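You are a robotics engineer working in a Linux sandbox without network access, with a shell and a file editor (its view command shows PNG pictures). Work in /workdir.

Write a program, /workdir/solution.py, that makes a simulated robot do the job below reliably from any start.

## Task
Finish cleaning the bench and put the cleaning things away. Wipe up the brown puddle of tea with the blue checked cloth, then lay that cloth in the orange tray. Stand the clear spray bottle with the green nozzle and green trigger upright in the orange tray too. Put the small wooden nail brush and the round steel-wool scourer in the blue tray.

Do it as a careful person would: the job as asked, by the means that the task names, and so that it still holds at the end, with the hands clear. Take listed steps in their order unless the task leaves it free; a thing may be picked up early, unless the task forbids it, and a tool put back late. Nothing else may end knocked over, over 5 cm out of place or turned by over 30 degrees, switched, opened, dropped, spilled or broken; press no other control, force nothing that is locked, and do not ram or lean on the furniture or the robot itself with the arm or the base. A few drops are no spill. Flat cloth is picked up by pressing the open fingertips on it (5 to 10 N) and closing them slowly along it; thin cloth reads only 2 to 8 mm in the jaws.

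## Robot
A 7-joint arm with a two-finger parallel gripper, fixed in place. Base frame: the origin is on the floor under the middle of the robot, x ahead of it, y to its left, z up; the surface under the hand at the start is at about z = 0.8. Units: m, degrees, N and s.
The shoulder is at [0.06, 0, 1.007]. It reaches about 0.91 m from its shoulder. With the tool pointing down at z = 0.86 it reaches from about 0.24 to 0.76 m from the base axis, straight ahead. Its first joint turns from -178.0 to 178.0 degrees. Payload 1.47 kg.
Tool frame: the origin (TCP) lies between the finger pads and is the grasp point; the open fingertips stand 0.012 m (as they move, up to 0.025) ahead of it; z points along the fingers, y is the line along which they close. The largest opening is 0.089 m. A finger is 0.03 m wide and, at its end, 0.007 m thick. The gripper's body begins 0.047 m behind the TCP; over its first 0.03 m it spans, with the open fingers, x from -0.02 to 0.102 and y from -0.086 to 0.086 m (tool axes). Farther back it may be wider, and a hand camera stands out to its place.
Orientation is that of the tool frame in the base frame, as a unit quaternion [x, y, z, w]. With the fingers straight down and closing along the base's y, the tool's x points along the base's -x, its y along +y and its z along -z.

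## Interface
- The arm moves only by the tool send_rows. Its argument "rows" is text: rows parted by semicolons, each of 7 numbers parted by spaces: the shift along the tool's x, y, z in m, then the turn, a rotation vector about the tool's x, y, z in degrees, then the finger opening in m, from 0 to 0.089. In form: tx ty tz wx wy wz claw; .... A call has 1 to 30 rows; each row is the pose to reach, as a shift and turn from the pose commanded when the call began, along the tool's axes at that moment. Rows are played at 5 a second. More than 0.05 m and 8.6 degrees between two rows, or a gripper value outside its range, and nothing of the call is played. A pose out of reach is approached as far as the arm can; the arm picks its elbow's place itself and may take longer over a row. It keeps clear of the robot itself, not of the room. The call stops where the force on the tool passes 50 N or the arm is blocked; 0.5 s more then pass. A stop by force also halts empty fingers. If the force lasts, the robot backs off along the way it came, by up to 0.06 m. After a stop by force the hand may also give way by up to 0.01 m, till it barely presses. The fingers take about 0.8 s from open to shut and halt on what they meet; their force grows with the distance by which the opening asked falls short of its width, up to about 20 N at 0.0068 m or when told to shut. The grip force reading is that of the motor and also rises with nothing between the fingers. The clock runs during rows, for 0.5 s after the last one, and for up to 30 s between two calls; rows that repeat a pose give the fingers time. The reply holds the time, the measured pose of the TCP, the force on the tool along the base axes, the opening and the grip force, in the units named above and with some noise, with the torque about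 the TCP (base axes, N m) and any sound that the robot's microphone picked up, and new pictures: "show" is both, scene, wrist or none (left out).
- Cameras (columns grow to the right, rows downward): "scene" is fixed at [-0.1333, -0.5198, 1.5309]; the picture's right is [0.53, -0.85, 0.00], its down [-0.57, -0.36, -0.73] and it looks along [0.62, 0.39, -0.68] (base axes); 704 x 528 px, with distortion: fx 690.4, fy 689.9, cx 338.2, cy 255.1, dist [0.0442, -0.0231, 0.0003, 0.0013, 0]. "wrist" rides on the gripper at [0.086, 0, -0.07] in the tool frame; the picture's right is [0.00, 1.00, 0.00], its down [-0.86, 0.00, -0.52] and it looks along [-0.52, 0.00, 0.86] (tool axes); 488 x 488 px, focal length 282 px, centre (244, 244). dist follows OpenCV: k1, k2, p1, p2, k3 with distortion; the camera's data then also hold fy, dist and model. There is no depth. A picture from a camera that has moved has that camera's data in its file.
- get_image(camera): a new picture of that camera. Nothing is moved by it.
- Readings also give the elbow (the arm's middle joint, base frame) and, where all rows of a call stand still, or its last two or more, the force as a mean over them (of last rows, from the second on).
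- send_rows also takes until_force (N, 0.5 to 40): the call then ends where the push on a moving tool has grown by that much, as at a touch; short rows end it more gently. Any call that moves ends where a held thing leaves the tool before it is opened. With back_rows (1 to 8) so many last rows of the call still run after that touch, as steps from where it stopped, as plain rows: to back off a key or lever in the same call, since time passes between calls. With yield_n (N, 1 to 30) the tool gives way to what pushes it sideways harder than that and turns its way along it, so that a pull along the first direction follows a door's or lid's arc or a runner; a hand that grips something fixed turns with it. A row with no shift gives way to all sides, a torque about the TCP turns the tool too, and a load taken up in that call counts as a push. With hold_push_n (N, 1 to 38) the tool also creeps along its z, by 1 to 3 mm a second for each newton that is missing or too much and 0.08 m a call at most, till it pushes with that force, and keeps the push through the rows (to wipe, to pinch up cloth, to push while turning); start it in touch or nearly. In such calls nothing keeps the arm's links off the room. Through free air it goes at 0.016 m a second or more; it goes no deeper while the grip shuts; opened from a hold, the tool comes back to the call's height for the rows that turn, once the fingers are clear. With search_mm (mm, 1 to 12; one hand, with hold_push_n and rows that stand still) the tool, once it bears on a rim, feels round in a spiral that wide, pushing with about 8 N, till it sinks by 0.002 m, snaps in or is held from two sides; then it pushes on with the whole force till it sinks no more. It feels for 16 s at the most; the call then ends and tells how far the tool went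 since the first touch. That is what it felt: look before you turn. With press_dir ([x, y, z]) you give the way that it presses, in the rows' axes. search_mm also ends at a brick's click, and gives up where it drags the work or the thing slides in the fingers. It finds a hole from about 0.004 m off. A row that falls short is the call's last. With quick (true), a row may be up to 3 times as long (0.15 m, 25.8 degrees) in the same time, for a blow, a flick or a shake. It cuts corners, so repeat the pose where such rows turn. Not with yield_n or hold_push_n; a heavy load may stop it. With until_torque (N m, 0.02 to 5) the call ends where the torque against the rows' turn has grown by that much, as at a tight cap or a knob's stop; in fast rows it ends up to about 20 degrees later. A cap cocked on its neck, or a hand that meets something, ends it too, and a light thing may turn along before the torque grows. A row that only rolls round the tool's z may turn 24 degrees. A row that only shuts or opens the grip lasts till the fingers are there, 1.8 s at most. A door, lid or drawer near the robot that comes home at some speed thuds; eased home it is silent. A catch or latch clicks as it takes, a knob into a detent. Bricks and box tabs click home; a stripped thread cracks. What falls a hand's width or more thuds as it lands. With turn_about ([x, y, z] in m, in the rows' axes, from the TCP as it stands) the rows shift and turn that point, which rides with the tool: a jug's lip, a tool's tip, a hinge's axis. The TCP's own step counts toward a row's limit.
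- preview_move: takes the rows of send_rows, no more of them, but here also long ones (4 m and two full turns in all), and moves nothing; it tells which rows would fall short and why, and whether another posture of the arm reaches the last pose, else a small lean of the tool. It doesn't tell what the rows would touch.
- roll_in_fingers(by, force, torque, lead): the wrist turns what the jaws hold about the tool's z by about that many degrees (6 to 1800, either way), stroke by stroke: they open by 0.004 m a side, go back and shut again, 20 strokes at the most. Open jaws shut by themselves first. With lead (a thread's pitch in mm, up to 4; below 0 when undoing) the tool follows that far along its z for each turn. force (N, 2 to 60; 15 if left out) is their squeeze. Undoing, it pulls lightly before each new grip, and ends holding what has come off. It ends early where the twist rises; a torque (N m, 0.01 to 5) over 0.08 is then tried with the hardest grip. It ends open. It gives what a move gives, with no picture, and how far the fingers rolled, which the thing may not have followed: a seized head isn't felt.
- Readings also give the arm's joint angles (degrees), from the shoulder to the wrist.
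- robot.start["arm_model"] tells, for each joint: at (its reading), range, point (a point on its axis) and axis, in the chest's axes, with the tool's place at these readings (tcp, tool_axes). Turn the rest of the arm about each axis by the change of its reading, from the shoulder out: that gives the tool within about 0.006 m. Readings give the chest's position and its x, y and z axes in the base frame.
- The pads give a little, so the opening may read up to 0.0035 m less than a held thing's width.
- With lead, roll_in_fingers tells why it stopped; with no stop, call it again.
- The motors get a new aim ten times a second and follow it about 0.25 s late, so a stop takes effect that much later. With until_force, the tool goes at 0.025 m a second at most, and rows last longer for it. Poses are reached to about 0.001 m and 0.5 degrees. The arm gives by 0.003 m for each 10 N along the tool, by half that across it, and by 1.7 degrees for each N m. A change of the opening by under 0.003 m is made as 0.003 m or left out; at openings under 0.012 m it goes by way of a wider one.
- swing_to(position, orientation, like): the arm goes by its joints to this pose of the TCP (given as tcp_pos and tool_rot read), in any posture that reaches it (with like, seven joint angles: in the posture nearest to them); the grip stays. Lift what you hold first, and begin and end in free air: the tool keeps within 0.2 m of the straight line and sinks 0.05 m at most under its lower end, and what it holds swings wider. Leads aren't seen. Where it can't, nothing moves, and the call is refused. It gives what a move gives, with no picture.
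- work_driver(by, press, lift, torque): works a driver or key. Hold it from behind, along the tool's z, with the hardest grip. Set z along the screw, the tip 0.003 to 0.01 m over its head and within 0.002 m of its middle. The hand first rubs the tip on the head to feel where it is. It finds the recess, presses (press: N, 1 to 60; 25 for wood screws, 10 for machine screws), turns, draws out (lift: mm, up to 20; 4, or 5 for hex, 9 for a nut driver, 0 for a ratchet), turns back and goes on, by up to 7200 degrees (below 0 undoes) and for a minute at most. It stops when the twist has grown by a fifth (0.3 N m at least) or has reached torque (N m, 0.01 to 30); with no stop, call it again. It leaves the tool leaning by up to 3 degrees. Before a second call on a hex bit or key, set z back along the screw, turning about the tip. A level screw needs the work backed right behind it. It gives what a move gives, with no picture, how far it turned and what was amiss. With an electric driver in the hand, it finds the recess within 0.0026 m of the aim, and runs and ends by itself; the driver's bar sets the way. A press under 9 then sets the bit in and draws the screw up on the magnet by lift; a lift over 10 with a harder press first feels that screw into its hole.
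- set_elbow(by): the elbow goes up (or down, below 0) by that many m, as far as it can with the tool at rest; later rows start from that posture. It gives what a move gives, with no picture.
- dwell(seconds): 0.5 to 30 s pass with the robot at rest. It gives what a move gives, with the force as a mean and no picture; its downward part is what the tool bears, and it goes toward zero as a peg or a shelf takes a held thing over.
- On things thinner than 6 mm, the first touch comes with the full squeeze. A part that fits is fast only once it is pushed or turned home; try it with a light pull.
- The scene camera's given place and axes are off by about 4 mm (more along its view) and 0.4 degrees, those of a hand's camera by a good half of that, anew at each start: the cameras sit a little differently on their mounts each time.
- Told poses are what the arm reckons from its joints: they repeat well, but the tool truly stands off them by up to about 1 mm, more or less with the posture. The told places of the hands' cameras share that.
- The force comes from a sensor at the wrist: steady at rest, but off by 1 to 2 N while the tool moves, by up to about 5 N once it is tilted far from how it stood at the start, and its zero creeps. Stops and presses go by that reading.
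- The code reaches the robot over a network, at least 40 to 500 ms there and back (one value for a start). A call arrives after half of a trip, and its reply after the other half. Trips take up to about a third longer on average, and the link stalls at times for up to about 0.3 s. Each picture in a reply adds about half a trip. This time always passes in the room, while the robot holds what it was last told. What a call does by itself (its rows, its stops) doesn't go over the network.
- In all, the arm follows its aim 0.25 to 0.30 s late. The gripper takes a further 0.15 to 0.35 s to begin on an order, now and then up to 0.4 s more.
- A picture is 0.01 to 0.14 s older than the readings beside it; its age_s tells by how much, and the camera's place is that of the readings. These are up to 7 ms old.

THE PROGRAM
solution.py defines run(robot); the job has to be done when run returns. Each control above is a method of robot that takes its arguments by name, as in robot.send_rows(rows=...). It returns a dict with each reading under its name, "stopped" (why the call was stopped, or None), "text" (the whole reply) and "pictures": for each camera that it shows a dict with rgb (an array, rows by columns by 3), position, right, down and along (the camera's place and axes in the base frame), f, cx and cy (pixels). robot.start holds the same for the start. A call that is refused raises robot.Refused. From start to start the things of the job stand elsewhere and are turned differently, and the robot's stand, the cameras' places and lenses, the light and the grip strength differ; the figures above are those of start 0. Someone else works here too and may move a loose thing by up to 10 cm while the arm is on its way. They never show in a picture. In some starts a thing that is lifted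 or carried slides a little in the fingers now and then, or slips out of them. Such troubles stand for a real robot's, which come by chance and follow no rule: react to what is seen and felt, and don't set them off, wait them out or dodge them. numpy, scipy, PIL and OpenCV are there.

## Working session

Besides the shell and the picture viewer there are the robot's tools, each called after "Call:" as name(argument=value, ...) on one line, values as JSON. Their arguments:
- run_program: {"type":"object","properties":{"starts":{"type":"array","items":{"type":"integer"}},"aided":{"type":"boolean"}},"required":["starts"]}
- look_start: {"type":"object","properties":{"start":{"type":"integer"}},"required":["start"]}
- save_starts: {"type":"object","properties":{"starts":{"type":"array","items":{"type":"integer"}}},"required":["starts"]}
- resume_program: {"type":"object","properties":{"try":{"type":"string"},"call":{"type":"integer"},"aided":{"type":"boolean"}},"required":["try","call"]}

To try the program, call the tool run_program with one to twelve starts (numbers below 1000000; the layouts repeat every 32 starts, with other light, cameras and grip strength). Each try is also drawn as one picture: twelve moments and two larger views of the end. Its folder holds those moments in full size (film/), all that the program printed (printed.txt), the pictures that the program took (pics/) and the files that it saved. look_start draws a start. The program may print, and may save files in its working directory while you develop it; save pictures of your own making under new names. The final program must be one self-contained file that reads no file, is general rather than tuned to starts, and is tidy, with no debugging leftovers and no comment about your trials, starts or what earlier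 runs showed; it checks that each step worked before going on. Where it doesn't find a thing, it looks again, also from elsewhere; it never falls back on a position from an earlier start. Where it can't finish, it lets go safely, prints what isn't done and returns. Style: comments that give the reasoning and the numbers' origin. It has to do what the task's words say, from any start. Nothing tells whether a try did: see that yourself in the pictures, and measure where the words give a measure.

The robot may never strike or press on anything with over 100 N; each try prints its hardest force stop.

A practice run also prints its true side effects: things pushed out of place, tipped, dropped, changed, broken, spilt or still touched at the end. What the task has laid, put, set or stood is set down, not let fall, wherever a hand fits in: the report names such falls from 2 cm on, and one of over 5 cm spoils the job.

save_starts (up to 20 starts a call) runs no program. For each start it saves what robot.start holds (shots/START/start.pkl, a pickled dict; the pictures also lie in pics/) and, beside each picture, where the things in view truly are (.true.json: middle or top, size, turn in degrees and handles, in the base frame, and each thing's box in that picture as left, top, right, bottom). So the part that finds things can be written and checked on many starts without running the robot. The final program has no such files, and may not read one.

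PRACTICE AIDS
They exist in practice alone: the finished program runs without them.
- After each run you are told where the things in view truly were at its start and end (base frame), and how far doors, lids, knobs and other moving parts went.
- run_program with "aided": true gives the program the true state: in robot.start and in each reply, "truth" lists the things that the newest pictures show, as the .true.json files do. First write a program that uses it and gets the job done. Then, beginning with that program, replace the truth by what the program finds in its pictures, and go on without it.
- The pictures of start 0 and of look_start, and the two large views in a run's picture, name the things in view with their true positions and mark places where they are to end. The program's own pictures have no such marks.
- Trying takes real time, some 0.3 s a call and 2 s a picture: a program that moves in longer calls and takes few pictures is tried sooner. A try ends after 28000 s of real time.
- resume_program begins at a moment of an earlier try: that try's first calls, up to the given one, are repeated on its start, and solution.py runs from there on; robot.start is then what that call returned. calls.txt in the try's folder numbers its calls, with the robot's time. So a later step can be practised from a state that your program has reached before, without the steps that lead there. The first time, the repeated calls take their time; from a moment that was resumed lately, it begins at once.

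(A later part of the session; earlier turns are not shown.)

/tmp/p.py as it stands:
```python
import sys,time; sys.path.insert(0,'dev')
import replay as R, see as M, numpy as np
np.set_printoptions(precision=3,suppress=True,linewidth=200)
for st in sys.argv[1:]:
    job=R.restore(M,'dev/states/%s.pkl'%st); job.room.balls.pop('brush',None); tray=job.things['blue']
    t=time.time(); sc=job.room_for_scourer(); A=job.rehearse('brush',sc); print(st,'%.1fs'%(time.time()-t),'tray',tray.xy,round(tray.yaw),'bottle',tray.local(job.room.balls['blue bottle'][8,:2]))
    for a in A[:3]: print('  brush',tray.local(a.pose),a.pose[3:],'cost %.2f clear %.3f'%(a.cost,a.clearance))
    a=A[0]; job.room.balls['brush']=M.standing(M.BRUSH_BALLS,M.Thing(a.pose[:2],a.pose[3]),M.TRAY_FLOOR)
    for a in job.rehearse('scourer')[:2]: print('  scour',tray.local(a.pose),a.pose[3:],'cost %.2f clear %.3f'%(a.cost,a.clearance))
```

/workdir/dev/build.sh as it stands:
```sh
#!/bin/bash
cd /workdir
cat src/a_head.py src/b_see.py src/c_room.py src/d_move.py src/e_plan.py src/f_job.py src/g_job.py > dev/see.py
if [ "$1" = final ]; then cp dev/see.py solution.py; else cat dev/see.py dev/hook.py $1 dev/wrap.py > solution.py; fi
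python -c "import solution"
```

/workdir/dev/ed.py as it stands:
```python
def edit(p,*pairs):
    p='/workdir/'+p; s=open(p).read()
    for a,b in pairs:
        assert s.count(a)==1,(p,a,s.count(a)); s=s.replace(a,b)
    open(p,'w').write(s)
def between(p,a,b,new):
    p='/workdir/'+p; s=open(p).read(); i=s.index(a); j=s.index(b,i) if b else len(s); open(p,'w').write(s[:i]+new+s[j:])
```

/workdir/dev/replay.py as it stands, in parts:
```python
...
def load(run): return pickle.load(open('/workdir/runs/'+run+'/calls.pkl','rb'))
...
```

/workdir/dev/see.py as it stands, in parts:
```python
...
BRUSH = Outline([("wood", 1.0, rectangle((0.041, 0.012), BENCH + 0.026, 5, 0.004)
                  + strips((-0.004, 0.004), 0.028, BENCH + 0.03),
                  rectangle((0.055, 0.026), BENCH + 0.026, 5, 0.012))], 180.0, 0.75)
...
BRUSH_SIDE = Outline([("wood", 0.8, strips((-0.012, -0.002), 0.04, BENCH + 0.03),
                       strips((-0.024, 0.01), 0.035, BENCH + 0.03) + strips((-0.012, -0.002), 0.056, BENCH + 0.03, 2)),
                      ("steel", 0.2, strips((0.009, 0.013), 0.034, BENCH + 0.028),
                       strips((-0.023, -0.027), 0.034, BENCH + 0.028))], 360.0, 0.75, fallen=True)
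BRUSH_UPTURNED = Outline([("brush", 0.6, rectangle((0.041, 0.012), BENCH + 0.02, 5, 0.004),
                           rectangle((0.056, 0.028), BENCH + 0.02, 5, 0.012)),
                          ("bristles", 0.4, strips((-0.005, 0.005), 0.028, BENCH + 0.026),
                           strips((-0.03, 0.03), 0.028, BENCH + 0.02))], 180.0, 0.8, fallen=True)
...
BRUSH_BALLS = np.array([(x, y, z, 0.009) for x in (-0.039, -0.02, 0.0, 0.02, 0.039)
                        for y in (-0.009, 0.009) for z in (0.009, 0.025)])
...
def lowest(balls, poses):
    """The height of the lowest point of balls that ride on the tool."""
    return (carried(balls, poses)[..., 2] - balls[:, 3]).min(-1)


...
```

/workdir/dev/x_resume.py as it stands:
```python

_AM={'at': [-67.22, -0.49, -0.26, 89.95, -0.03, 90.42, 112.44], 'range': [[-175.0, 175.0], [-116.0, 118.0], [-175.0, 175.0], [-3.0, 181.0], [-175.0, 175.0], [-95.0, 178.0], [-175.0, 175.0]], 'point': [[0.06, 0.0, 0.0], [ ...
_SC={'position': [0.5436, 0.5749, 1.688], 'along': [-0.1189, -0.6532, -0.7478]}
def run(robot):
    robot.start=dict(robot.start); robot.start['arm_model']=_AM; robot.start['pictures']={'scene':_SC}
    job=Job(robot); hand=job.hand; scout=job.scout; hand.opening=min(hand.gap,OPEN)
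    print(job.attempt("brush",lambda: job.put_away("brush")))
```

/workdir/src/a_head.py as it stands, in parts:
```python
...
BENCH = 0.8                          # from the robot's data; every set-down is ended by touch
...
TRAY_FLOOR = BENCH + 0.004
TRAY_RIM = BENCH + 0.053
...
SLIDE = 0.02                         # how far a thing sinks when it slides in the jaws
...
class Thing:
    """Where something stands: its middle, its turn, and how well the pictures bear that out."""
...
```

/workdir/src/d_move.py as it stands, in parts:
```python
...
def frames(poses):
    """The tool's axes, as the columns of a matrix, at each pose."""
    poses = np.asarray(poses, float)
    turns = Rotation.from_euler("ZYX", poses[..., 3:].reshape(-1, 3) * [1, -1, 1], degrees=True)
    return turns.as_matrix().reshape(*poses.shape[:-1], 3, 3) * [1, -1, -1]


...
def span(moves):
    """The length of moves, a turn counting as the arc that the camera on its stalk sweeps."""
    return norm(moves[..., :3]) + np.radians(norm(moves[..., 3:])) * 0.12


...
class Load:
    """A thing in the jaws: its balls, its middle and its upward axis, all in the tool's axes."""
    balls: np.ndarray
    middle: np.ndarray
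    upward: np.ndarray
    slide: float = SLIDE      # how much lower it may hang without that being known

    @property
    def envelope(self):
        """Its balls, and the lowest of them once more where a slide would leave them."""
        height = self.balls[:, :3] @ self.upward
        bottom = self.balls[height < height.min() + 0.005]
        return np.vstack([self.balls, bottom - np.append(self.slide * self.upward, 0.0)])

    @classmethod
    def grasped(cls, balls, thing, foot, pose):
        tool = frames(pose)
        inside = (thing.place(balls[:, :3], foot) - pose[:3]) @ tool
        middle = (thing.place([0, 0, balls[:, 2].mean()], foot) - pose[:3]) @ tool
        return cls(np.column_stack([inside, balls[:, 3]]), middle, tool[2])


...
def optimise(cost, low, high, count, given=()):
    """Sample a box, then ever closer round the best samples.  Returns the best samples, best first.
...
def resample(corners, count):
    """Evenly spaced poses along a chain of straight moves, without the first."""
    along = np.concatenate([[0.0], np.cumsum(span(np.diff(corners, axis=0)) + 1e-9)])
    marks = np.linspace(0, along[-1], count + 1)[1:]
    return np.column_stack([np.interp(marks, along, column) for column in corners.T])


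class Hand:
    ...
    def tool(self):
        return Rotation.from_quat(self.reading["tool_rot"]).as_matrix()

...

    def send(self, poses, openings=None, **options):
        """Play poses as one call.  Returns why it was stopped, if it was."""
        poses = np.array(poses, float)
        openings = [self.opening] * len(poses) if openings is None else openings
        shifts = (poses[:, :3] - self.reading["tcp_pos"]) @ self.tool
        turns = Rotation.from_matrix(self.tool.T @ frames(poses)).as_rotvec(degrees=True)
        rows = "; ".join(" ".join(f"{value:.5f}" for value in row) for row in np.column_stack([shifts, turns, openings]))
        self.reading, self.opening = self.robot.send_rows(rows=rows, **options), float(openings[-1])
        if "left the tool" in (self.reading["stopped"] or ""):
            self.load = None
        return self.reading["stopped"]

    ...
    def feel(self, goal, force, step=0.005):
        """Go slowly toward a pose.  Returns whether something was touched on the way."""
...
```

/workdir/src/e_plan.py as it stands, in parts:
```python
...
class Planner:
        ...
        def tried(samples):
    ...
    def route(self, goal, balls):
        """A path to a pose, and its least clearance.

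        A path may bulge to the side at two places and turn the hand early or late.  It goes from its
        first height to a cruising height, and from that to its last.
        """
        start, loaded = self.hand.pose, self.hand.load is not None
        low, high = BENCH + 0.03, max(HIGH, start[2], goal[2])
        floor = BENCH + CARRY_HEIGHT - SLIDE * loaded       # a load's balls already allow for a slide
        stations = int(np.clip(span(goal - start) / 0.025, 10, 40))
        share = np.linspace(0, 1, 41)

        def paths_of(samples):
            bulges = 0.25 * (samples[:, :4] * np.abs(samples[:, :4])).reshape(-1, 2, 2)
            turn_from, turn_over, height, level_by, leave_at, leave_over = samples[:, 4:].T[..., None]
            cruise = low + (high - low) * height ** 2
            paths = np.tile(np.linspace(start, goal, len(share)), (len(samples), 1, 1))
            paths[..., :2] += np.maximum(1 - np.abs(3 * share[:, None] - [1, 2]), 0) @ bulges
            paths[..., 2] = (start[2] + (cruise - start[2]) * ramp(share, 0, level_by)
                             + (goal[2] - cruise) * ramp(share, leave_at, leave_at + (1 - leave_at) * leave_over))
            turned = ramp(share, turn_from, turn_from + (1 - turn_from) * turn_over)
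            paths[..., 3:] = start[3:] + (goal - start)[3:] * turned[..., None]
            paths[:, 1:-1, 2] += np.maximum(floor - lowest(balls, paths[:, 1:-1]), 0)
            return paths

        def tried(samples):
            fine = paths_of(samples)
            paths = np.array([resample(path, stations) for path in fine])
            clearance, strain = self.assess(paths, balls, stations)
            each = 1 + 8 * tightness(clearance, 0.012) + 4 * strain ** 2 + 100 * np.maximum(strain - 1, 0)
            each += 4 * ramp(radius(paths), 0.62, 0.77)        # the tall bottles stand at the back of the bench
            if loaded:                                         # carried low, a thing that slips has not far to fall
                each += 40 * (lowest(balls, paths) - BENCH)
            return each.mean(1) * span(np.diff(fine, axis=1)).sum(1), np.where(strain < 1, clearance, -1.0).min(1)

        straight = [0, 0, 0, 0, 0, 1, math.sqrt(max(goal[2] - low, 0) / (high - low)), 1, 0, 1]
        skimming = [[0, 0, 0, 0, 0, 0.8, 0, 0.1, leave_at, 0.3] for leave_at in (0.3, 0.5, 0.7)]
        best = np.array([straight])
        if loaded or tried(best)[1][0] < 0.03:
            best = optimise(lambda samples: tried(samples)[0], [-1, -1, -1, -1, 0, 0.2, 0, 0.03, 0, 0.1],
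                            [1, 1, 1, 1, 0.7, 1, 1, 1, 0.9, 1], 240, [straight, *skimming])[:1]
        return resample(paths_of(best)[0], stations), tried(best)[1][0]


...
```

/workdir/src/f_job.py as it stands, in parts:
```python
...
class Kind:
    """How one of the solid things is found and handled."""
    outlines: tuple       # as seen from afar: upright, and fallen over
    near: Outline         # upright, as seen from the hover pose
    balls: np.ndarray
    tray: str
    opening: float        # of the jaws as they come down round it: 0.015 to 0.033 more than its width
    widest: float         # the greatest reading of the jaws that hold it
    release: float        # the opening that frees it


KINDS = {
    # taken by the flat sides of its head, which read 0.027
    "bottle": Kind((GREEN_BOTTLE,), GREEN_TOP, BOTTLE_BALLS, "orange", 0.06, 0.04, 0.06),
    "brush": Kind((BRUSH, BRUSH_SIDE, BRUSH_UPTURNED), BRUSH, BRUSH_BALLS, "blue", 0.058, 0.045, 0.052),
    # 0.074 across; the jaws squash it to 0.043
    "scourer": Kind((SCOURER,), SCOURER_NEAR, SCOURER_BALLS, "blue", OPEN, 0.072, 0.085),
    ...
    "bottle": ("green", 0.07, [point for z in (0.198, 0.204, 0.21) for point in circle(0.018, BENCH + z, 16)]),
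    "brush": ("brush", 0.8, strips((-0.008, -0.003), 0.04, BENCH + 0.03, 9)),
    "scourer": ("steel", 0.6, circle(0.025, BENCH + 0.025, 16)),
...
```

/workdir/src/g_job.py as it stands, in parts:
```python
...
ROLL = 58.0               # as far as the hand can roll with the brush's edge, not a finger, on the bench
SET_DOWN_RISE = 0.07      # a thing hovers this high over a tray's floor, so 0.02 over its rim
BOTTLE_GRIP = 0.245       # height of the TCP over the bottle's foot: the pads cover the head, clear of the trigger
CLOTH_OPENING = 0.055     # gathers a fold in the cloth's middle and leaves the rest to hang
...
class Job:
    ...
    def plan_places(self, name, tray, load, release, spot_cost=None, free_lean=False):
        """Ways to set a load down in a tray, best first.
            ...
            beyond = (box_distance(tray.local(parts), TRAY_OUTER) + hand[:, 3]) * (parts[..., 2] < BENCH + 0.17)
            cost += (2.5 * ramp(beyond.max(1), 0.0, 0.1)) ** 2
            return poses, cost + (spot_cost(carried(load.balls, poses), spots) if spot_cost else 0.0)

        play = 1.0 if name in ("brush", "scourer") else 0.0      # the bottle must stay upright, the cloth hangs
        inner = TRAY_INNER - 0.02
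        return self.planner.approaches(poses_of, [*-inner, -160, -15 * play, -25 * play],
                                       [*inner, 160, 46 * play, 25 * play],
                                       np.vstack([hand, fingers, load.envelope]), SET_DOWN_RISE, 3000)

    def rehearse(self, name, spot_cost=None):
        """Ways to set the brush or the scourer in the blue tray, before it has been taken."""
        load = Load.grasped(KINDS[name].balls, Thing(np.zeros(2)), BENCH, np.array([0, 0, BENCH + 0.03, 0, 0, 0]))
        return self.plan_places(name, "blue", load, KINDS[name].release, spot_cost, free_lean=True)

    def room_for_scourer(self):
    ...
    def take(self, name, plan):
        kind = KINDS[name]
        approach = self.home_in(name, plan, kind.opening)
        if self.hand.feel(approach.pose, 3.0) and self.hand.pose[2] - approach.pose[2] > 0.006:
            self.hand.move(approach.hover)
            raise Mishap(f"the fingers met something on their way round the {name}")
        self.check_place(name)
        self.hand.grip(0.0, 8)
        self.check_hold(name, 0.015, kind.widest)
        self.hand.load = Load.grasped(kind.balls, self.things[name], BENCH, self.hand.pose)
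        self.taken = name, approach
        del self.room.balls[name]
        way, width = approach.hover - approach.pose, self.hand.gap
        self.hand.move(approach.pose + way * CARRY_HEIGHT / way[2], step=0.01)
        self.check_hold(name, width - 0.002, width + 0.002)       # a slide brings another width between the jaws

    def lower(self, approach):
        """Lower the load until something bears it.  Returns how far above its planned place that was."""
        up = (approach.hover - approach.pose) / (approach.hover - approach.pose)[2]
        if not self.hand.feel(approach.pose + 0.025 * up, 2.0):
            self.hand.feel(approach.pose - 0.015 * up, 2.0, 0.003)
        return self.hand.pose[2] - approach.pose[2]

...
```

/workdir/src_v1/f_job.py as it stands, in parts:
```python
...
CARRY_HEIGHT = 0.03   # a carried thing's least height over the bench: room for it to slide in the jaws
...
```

View /workdir/runs/025_start46/film.png

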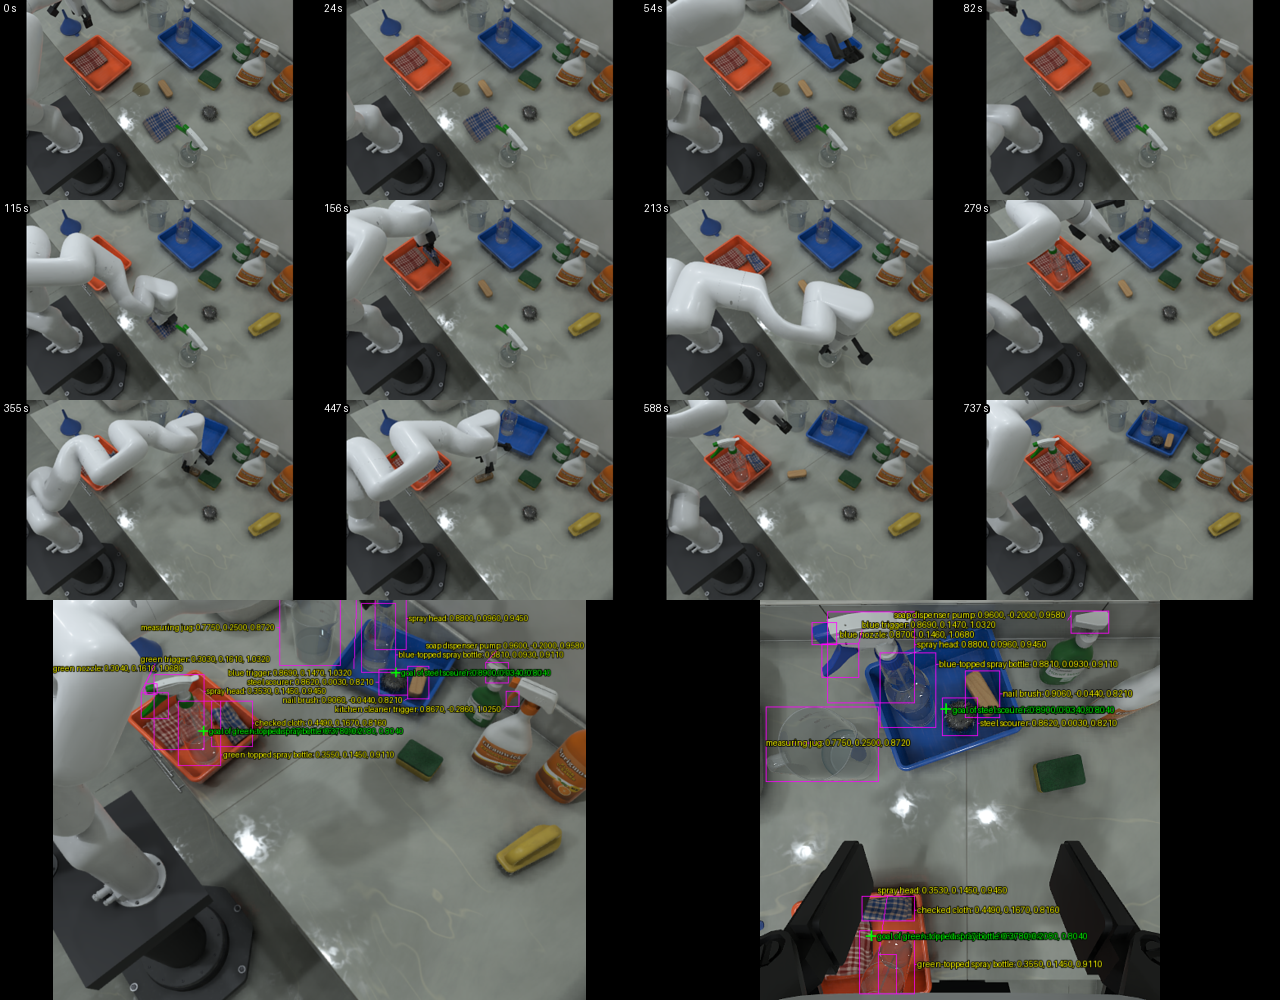

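```bash
cd /workdir; cat dev/resume.py; python - <<'E'
import pickle
C=pickle.load(open('runs/025_start92/calls.pkl','rb'))
open('/tmp/rows.txt','w').write(C[129][1]['rows'])
print(C[0][2]['pictures']['scene']['position'])
E
cp solution.py /tmp/keep.py
cat > solution.py <<E
ROWS="""$(cat /tmp/rows.txt)"""
import time
def run(robot):
    for rows in (ROWS, ';'.join(ROWS.split(';')[3::4]), ROWS.split(';')[-1], '0 0 0.01 0 0 0 0.05; 0.02 0 0.03 0 0 0 0.05'):
        t=time.time(); r=robot.preview_move(rows=rows); print({k:v for k,v in r.items() if k!='text'}); print(r['text'], time.time()-t); print()
E
grep -n "^12[5-9] " runs/025_start92/log.txt | cut -c1-100; sed -n 124,131p runs/025_start92/calls.txt | cut -c1-100
```

```text
# resume.py RUN 'python code run with job' : writes dev/x_resume.py and builds
import sys,pickle,os,numpy as np
s=pickle.load(open('runs/'+sys.argv[1]+'/calls.pkl','rb'))[0][2]
L=lambda v:np.asarray(v).tolist()
body='\n'.join('    '+l for l in sys.argv[2].split('\n'))
open('dev/x_resume.py','w').write('''
_AM=%r
_SC=%r
def run(robot):
    robot.start=dict(robot.start); robot.start['arm_model']=_AM; robot.start['pictures']={'scene':_SC}
    job=Job(robot); hand=job.hand; scout=job.scout; hand.opening=min(hand.gap,OPEN)
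%s
'''%({k:L(v) for k,v in s['arm_model'].items()},{k:L(s['pictures']['scene'][k]) for k in('position','along')},body))
os.system('dev/build.sh dev/x_resume.py')
[0.8115 0.4244 1.7959]
187:125 image wrist
192:126 swing_to   t 287.4 p [0.3767, -0.1614, 1.2201] F [0.1, -0.5, 0.3] gap 0.0886 q [-56, -45, 15
193:127 send_rows 2  t 288.6 p [0.3781, -0.1603, 1.2203] F [0.0, -0.5, 0.2] gap 0.0886 q [-56, -45, 
194:128 image wrist
198:129 send_rows 18  t 292.8 p [0.3827, -0.161, 1.2027] F [0.2, -0.2, 0.2] gap 0.0576 q [-57, -45, 
124 271.3 s send_rows
125 271.6 s get_image
126 287.4 s swing_to
127 288.6 s send_rows
128 288.9 s get_image
129 292.8 s send_rows
130 294.0 s swing_to
131 295.3 s send_rows
```

Call:
resume_program(try="025_start92", call=128)

```text
start 92: the program ran to its end; ended at 287 s after 4 calls; force stops 0; side effects: none; picture: runs/026_start92/film.png
truly, at the start (base frame, m): checked cloth middle [0.317, -0.229, 0.803], its own corners [[0.384, -0.291, 0.805], [0.387, -0.287, 0.806], [0.369, -0.289, 0.809], [0.368, -0.284, 0.808]], 26% lying open; tray top [0.28, 0.255, 0.804], turned 74.0 degrees; green-topped spray bottle middle [0.3, -0.41, 0.907], turned -90.0 degrees; nail brush middle [0.454, -0.201, 0.817], turned -86.0 degrees; tray top [0.735, -0.006, 0.804], turned -4.0 degrees; steel scourer middle [0.418, -0.416, 0.817], turned 40.0 degrees; blue nozzle middle [0.623, 0.018, 1.068], turned to 0.0 degrees (shut 0.0, open 90.0); blue trigger middle [0.623, 0.018, 1.032], turned to -0.0 degrees (shut 0.0, open 30.0); green nozzle middle [0.3, -0.356, 1.064], turned to 0.0 degrees (shut 0.0, open 90.0); spray head middle [0.674, 0.009, 0.945], turned -11.0 degrees; green trigger middle [0.3, -0.355, 1.028], turned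 to -0.0 degrees (shut 0.0, open 30.0); spray head middle [0.3, -0.408, 0.941], turned -90.0 degrees; blue-topped spray bottle middle [0.676, 0.008, 0.911], turned -11.0 degrees; sponge middle [0.64, -0.21, 0.816]; plastic tray middle [0.28, 0.255, 0.826], turned 74.0 degrees; kitchen cleaner trigger middle [0.767, -0.286, 1.025], turned to -0.0 degrees (shut 0.0, open 20.0)
truly, at the end (base frame, m): checked cloth middle [0.314, 0.194, 0.819], its own corners [[0.334, 0.271, 0.816], [0.326, 0.271, 0.818], [0.344, 0.263, 0.818], [0.343, 0.257, 0.82]], 12% lying open; tray top [0.28, 0.255, 0.804], turned 74.0 degrees; green-topped spray bottle middle [0.223, 0.22, 0.911], turned 50.0 degrees; nail brush middle [0.454, -0.201, 0.817], turned -86.0 degrees; tray top [0.735, -0.006, 0.804], turned -4.0 degrees; steel scourer middle [0.418, -0.416, 0.817], turned 40.0 degrees; blue nozzle middle [0.623, 0.018, 1.068], turned to 0.0 degrees (shut 0.0, open 90.0); blue trigger middle [0.623, 0.018, 1.032], turned to -0.0 degrees (shut 0.0, open 30.0); spray head middle [0.674, 0.009, 0.945], turned -11.0 degrees; green nozzle middle [0.189, 0.179, 1.068], turned to 0.0 degrees (shut 0.0, open 90.0); green trigger middle [0.188, 0.179, 1.032], turned to -0.0 degrees (shut 0.0, open 30.0); spray head middle [0.222, 0.218, 0.945], turned 50.0 degrees
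truly, parts that move: blue nozzle turns from 0 (shut) to 90 (open) degrees: 0 at the start, 0 to 0 on the way, 0 at the end; blue trigger turns from 0 (shut) to 30 (open) degrees: -0 at the start, -0 to -0 on the way, -0 at the end; green nozzle turns from 0 (shut) to 90 (open) degrees: 0 at the start, 0 to 0 on the way, 0 at the end; green trigger turns from 0 (shut) to 30 (open) degrees: -0 at the start, -0 to -0 on the way, -0 at the end; kitchen cleaner trigger turns from 0 (shut) to 20 (open) degrees: -0 at the start, -0 to -0 on the way, -0 at the end; soap dispenser pump slides from 0 (shut) to 13 (open) mm: -0 at the start, -0 to -0 on the way, -0 at the end
{'stopped': None, 'would fall short': "row 2, 3, 4, 5, 6, 7, 8, 9, 10, 11, 12, 13, 14, 15, 16, 17, 18 (row 2: the arm would meet the robot's body; short by 0.021 m and 4.0 degrees; another posture of the arm reaches the last pose)", 'pictures': {}}
would fall short: row 2, 3, 4, 5, 6, 7, 8, 9, 10, 11, 12, 13, 14, 15, 16, 17, 18 (row 2: the arm would meet the robot's body; short by 0.021 m and 4.0 degrees; another posture of the arm reaches the last pose) 0.48131656646728516

{'stopped': None, 'would fall short': "row 1, 2, 3, 4 (row 1: the arm would meet the robot's body; short by 0.059 m and 11.0 degrees; another posture of the arm reaches the last pose)", 'pictures': {}}
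would fall short: row 1, 2, 3, 4 (row 1: the arm would meet the robot's body; short by 0.059 m and 11.0 degrees; another posture of the arm reaches the last pose) 0.28734564781188965

{'stopped': None, 'would fall short': "row 1 (row 1: the arm would meet the robot's body; short by 0.302 m and 55.0 degrees; another posture of the arm reaches the last pose)", 'pictures': {}}
would fall short: row 1 (row 1: the arm would meet the robot's body; short by 0.302 m and 55.0 degrees; another posture of the arm reaches the last pose) 0.2842273712158203

{'stopped': None, 'every row is in reach': '', 'pictures': {}}
every row is in reach 0.20392179489135742
```

```bash
cd /workdir; cat > /tmp/e2.py <<'E'
import sys; sys.path.insert(0,'dev')
from ed import edit
edit('src/d_move.py',
('''    def send(self, poses, openings=None, **options):
        """Play poses as one call.  Returns why it was stopped, if it was."""
        poses = np.array(poses, float)
        openings = [self.opening] * len(poses) if openings is None else openings
        shifts = (poses[:, :3] - self.reading["tcp_pos"]) @ self.tool
        turns = Rotation.from_matrix(self.tool.T @ frames(poses)).as_rotvec(degrees=True)
        rows = "; ".join(" ".join(f"{value:.5f}" for value in row) for row in np.column_stack([shifts, turns, openings]))
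        self.reading, self.opening = self.robot.send_rows(rows=rows, **options), float(openings[-1])
''','''    def encode(self, poses, openings):
        """Poses as the text of rows: shifts and turns from here, in the tool's axes."""
        shifts = (np.array(poses)[:, :3] - self.reading["tcp_pos"]) @ self.tool
        turns = Rotation.from_matrix(self.tool.T @ frames(poses)).as_rotvec(degrees=True)
        return "; ".join(" ".join(f"{value:.5f}" for value in row)
                         for row in np.column_stack([shifts, turns, openings]))

    def can_follow(self, path):
        """The robot's own verdict on a path.  Unlike the model of the arm, it knows the robot's stand."""
        path = path[(len(path) + 1) % 2::2]       # every other pose, to fit in one call
        return "would fall short" not in self.robot.preview_move(rows=self.encode(path, [self.opening] * len(path)))

    def send(self, poses, openings=None, **options):
        """Play poses as one call.  Returns why it was stopped, if it was."""
        openings = [self.opening] * len(poses) if openings is None else openings
        self.reading = self.robot.send_rows(rows=self.encode(poses, openings), **options)
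        self.opening = float(openings[-1])
'''),
('''    slide: float = SLIDE      # how much lower it may hang without that being known
''','''    slide: float              # how much lower it may come to hang without that being known
'''),
('''    def grasped(cls, balls, thing, foot, pose):''','''    def grasped(cls, balls, thing, foot, pose, slide=SLIDE):'''),
('middle, tool[2])','middle, tool[2], slide)'))
edit('src/e_plan.py',
('''        floor = BENCH + CARRY_HEIGHT - SLIDE * loaded       # a load's balls already allow for a slide
''','''        floor = BENCH + CARRY_HEIGHT - (self.hand.load.slide if loaded else 0.0)      # its balls include the slide
'''),
('''            return each.mean(1) * span(np.diff(fine, axis=1)).sum(1), np.where(strain < 1, clearance, -1.0).min(1)
''','''            cost = each.mean(1) * span(np.diff(fine, axis=1)).sum(1)
            return cost, paths, np.where(strain < 1, clearance, -1.0).min(1)
'''),
('''        best = np.array([straight])
        if loaded or tried(best)[1][0] < 0.03:
            best = optimise(lambda samples: tried(samples)[0], [-1, -1, -1, -1, 0, 0.2, 0, 0.03, 0, 0.1],
                            [1, 1, 1, 1, 0.7, 1, 1, 1, 0.9, 1], 240, [straight, *skimming])[:1]
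        return resample(paths_of(best)[0], stations), tried(best)[1][0]
''','''        _, paths, clearances = tried(np.array([straight]))
        if not loaded and clearances[0] > 0.03 and self.hand.can_follow(paths[0]):
            return paths[0], clearances[0]
        best = optimise(lambda samples: tried(samples)[0], [-1, -1, -1, -1, 0, 0.2, 0, 0.03, 0, 0.1],
                        [1, 1, 1, 1, 0.7, 1, 1, 1, 0.9, 1], 240, [straight, *skimming])
        _, paths, clearances = tried(best[:60])
        for path, clearance in zip(paths, clearances):
            if clearance >= min(clearances[0], 0.01) and self.hand.can_follow(path):
                return path, clearance
        return paths[0], clearances[0]        # as far as the arm gets on it, it is clear
'''))
edit('src/f_job.py',
('''    release: float        # the opening that frees it
''','''    release: float        # the opening that frees it
    slide: float = SLIDE
'''),
('''    "brush": Kind((BRUSH, BRUSH_SIDE, BRUSH_UPTURNED), BRUSH, BRUSH_BALLS, "blue", 0.058, 0.045, 0.052),
''','''    # slid to the fingertips, it can also tip and hang by one end
    "brush": Kind((BRUSH, BRUSH_SIDE, BRUSH_UPTURNED), BRUSH, BRUSH_BALLS, "blue", 0.058, 0.045, 0.052, 2 * SLIDE),
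'''),
('("brush", 0.8,','("brush", 0.65,'))
edit('src/g_job.py',
('''SET_DOWN_RISE = 0.07      # a thing hovers this high over a tray's floor, so 0.02 over its rim
''','''OVER_RIM = TRAY_RIM - TRAY_FLOOR + 0.012      # a load hovers this high over a tray's floor, plus its slide
'''),
('load.envelope]), SET_DOWN_RISE, 3000)','load.envelope]), OVER_RIM + load.slide, 3000)'),
('''        load = Load.grasped(KINDS[name].balls, Thing(np.zeros(2)), BENCH, np.array([0, 0, BENCH + 0.03, 0, 0, 0]))
        return self.plan_places(name, "blue", load, KINDS[name].release, spot_cost, free_lean=True)
''','''        kind = KINDS[name]
        load = Load.grasped(kind.balls, Thing(np.zeros(2)), 0.0, np.array([0, 0, 0.03, 0, 0, 0]), kind.slide)
        return self.plan_places(name, "blue", load, kind.release, spot_cost, free_lean=True)
'''),
('self.things[name], BENCH, self.hand.pose)','self.things[name], BENCH, self.hand.pose, kind.slide)'),
('''        if not self.hand.feel(approach.pose + 0.025 * up, 2.0):''','''        if not self.hand.feel(approach.pose + (SLIDE + 0.01) * up, 2.0):'''))
E
python /tmp/e2.py; sed -i 's/            elif .tcp_pos. in r:/            elif name=="preview_move": s.note(s.n,"preview",r["text"][:110]) if "short" in r["text"] else None\n&/' dev/wrap.py; dev/build.sh && python /tmp/p.py 023_start21_152 023_start28_125 023_start12_126 | grep -v "^  scour" 
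```

```text
023_start21_152 14.9s tray [0.537 0.596] 35 bottle [-0.063  0.013]
  brush [ 0.062 -0.022] [121.624  29.749 -23.358] cost 8.93 clear 0.009
  brush [ 0.061 -0.024] [121.72   29.43  -22.858] cost 9.02 clear 0.011
  brush [ 0.063 -0.019] [122.388  30.08  -23.413] cost 9.17 clear 0.008
023_start28_125 13.6s tray [ 0.733 -0.002] -4 bottle [-0.059  0.011]
  brush [0.049 0.022] [21.175 19.932 20.437] cost 3.95 clear 0.010
  brush [0.047 0.023] [22.509 19.266 20.158] cost 4.01 clear 0.009
  brush [0.048 0.025] [20.895 19.569 21.026] cost 4.08 clear 0.009
023_start12_126 13.5s tray [ 0.73  -0.011] -10 bottle [ 0.06  -0.011]
  brush [-0.037  0.04 ] [11.845  9.224  2.349] cost 0.92 clear 0.016
  brush [-0.031  0.041] [10.645  4.209  2.451] cost 0.97 clear 0.014
  brush [-0.054 -0.038] [-40.737   3.463   0.101] cost 0.99 clear 0.016
```

```bash
cd /workdir; cat > /tmp/e3.py <<'E'
import sys; sys.path.insert(0,'dev')
from ed import edit
edit('src/e_plan.py',
('''        floor = BENCH + CARRY_HEIGHT - (self.hand.load.slide if loaded else 0.0)      # its balls include the slide
''','''        underside = self.hand.load.balls if loaded else balls
'''),
('np.maximum(floor - lowest(balls, paths[:, 1:-1]), 0)','np.maximum(BENCH + CARRY_HEIGHT - lowest(underside, paths[:, 1:-1]), 0)'),
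('each += 40 * (lowest(balls, paths) - BENCH)','each += 40 * (lowest(underside, paths) - BENCH)'))
E
python /tmp/e3.py; dev/build.sh && echo ok
```

```text
ok
```

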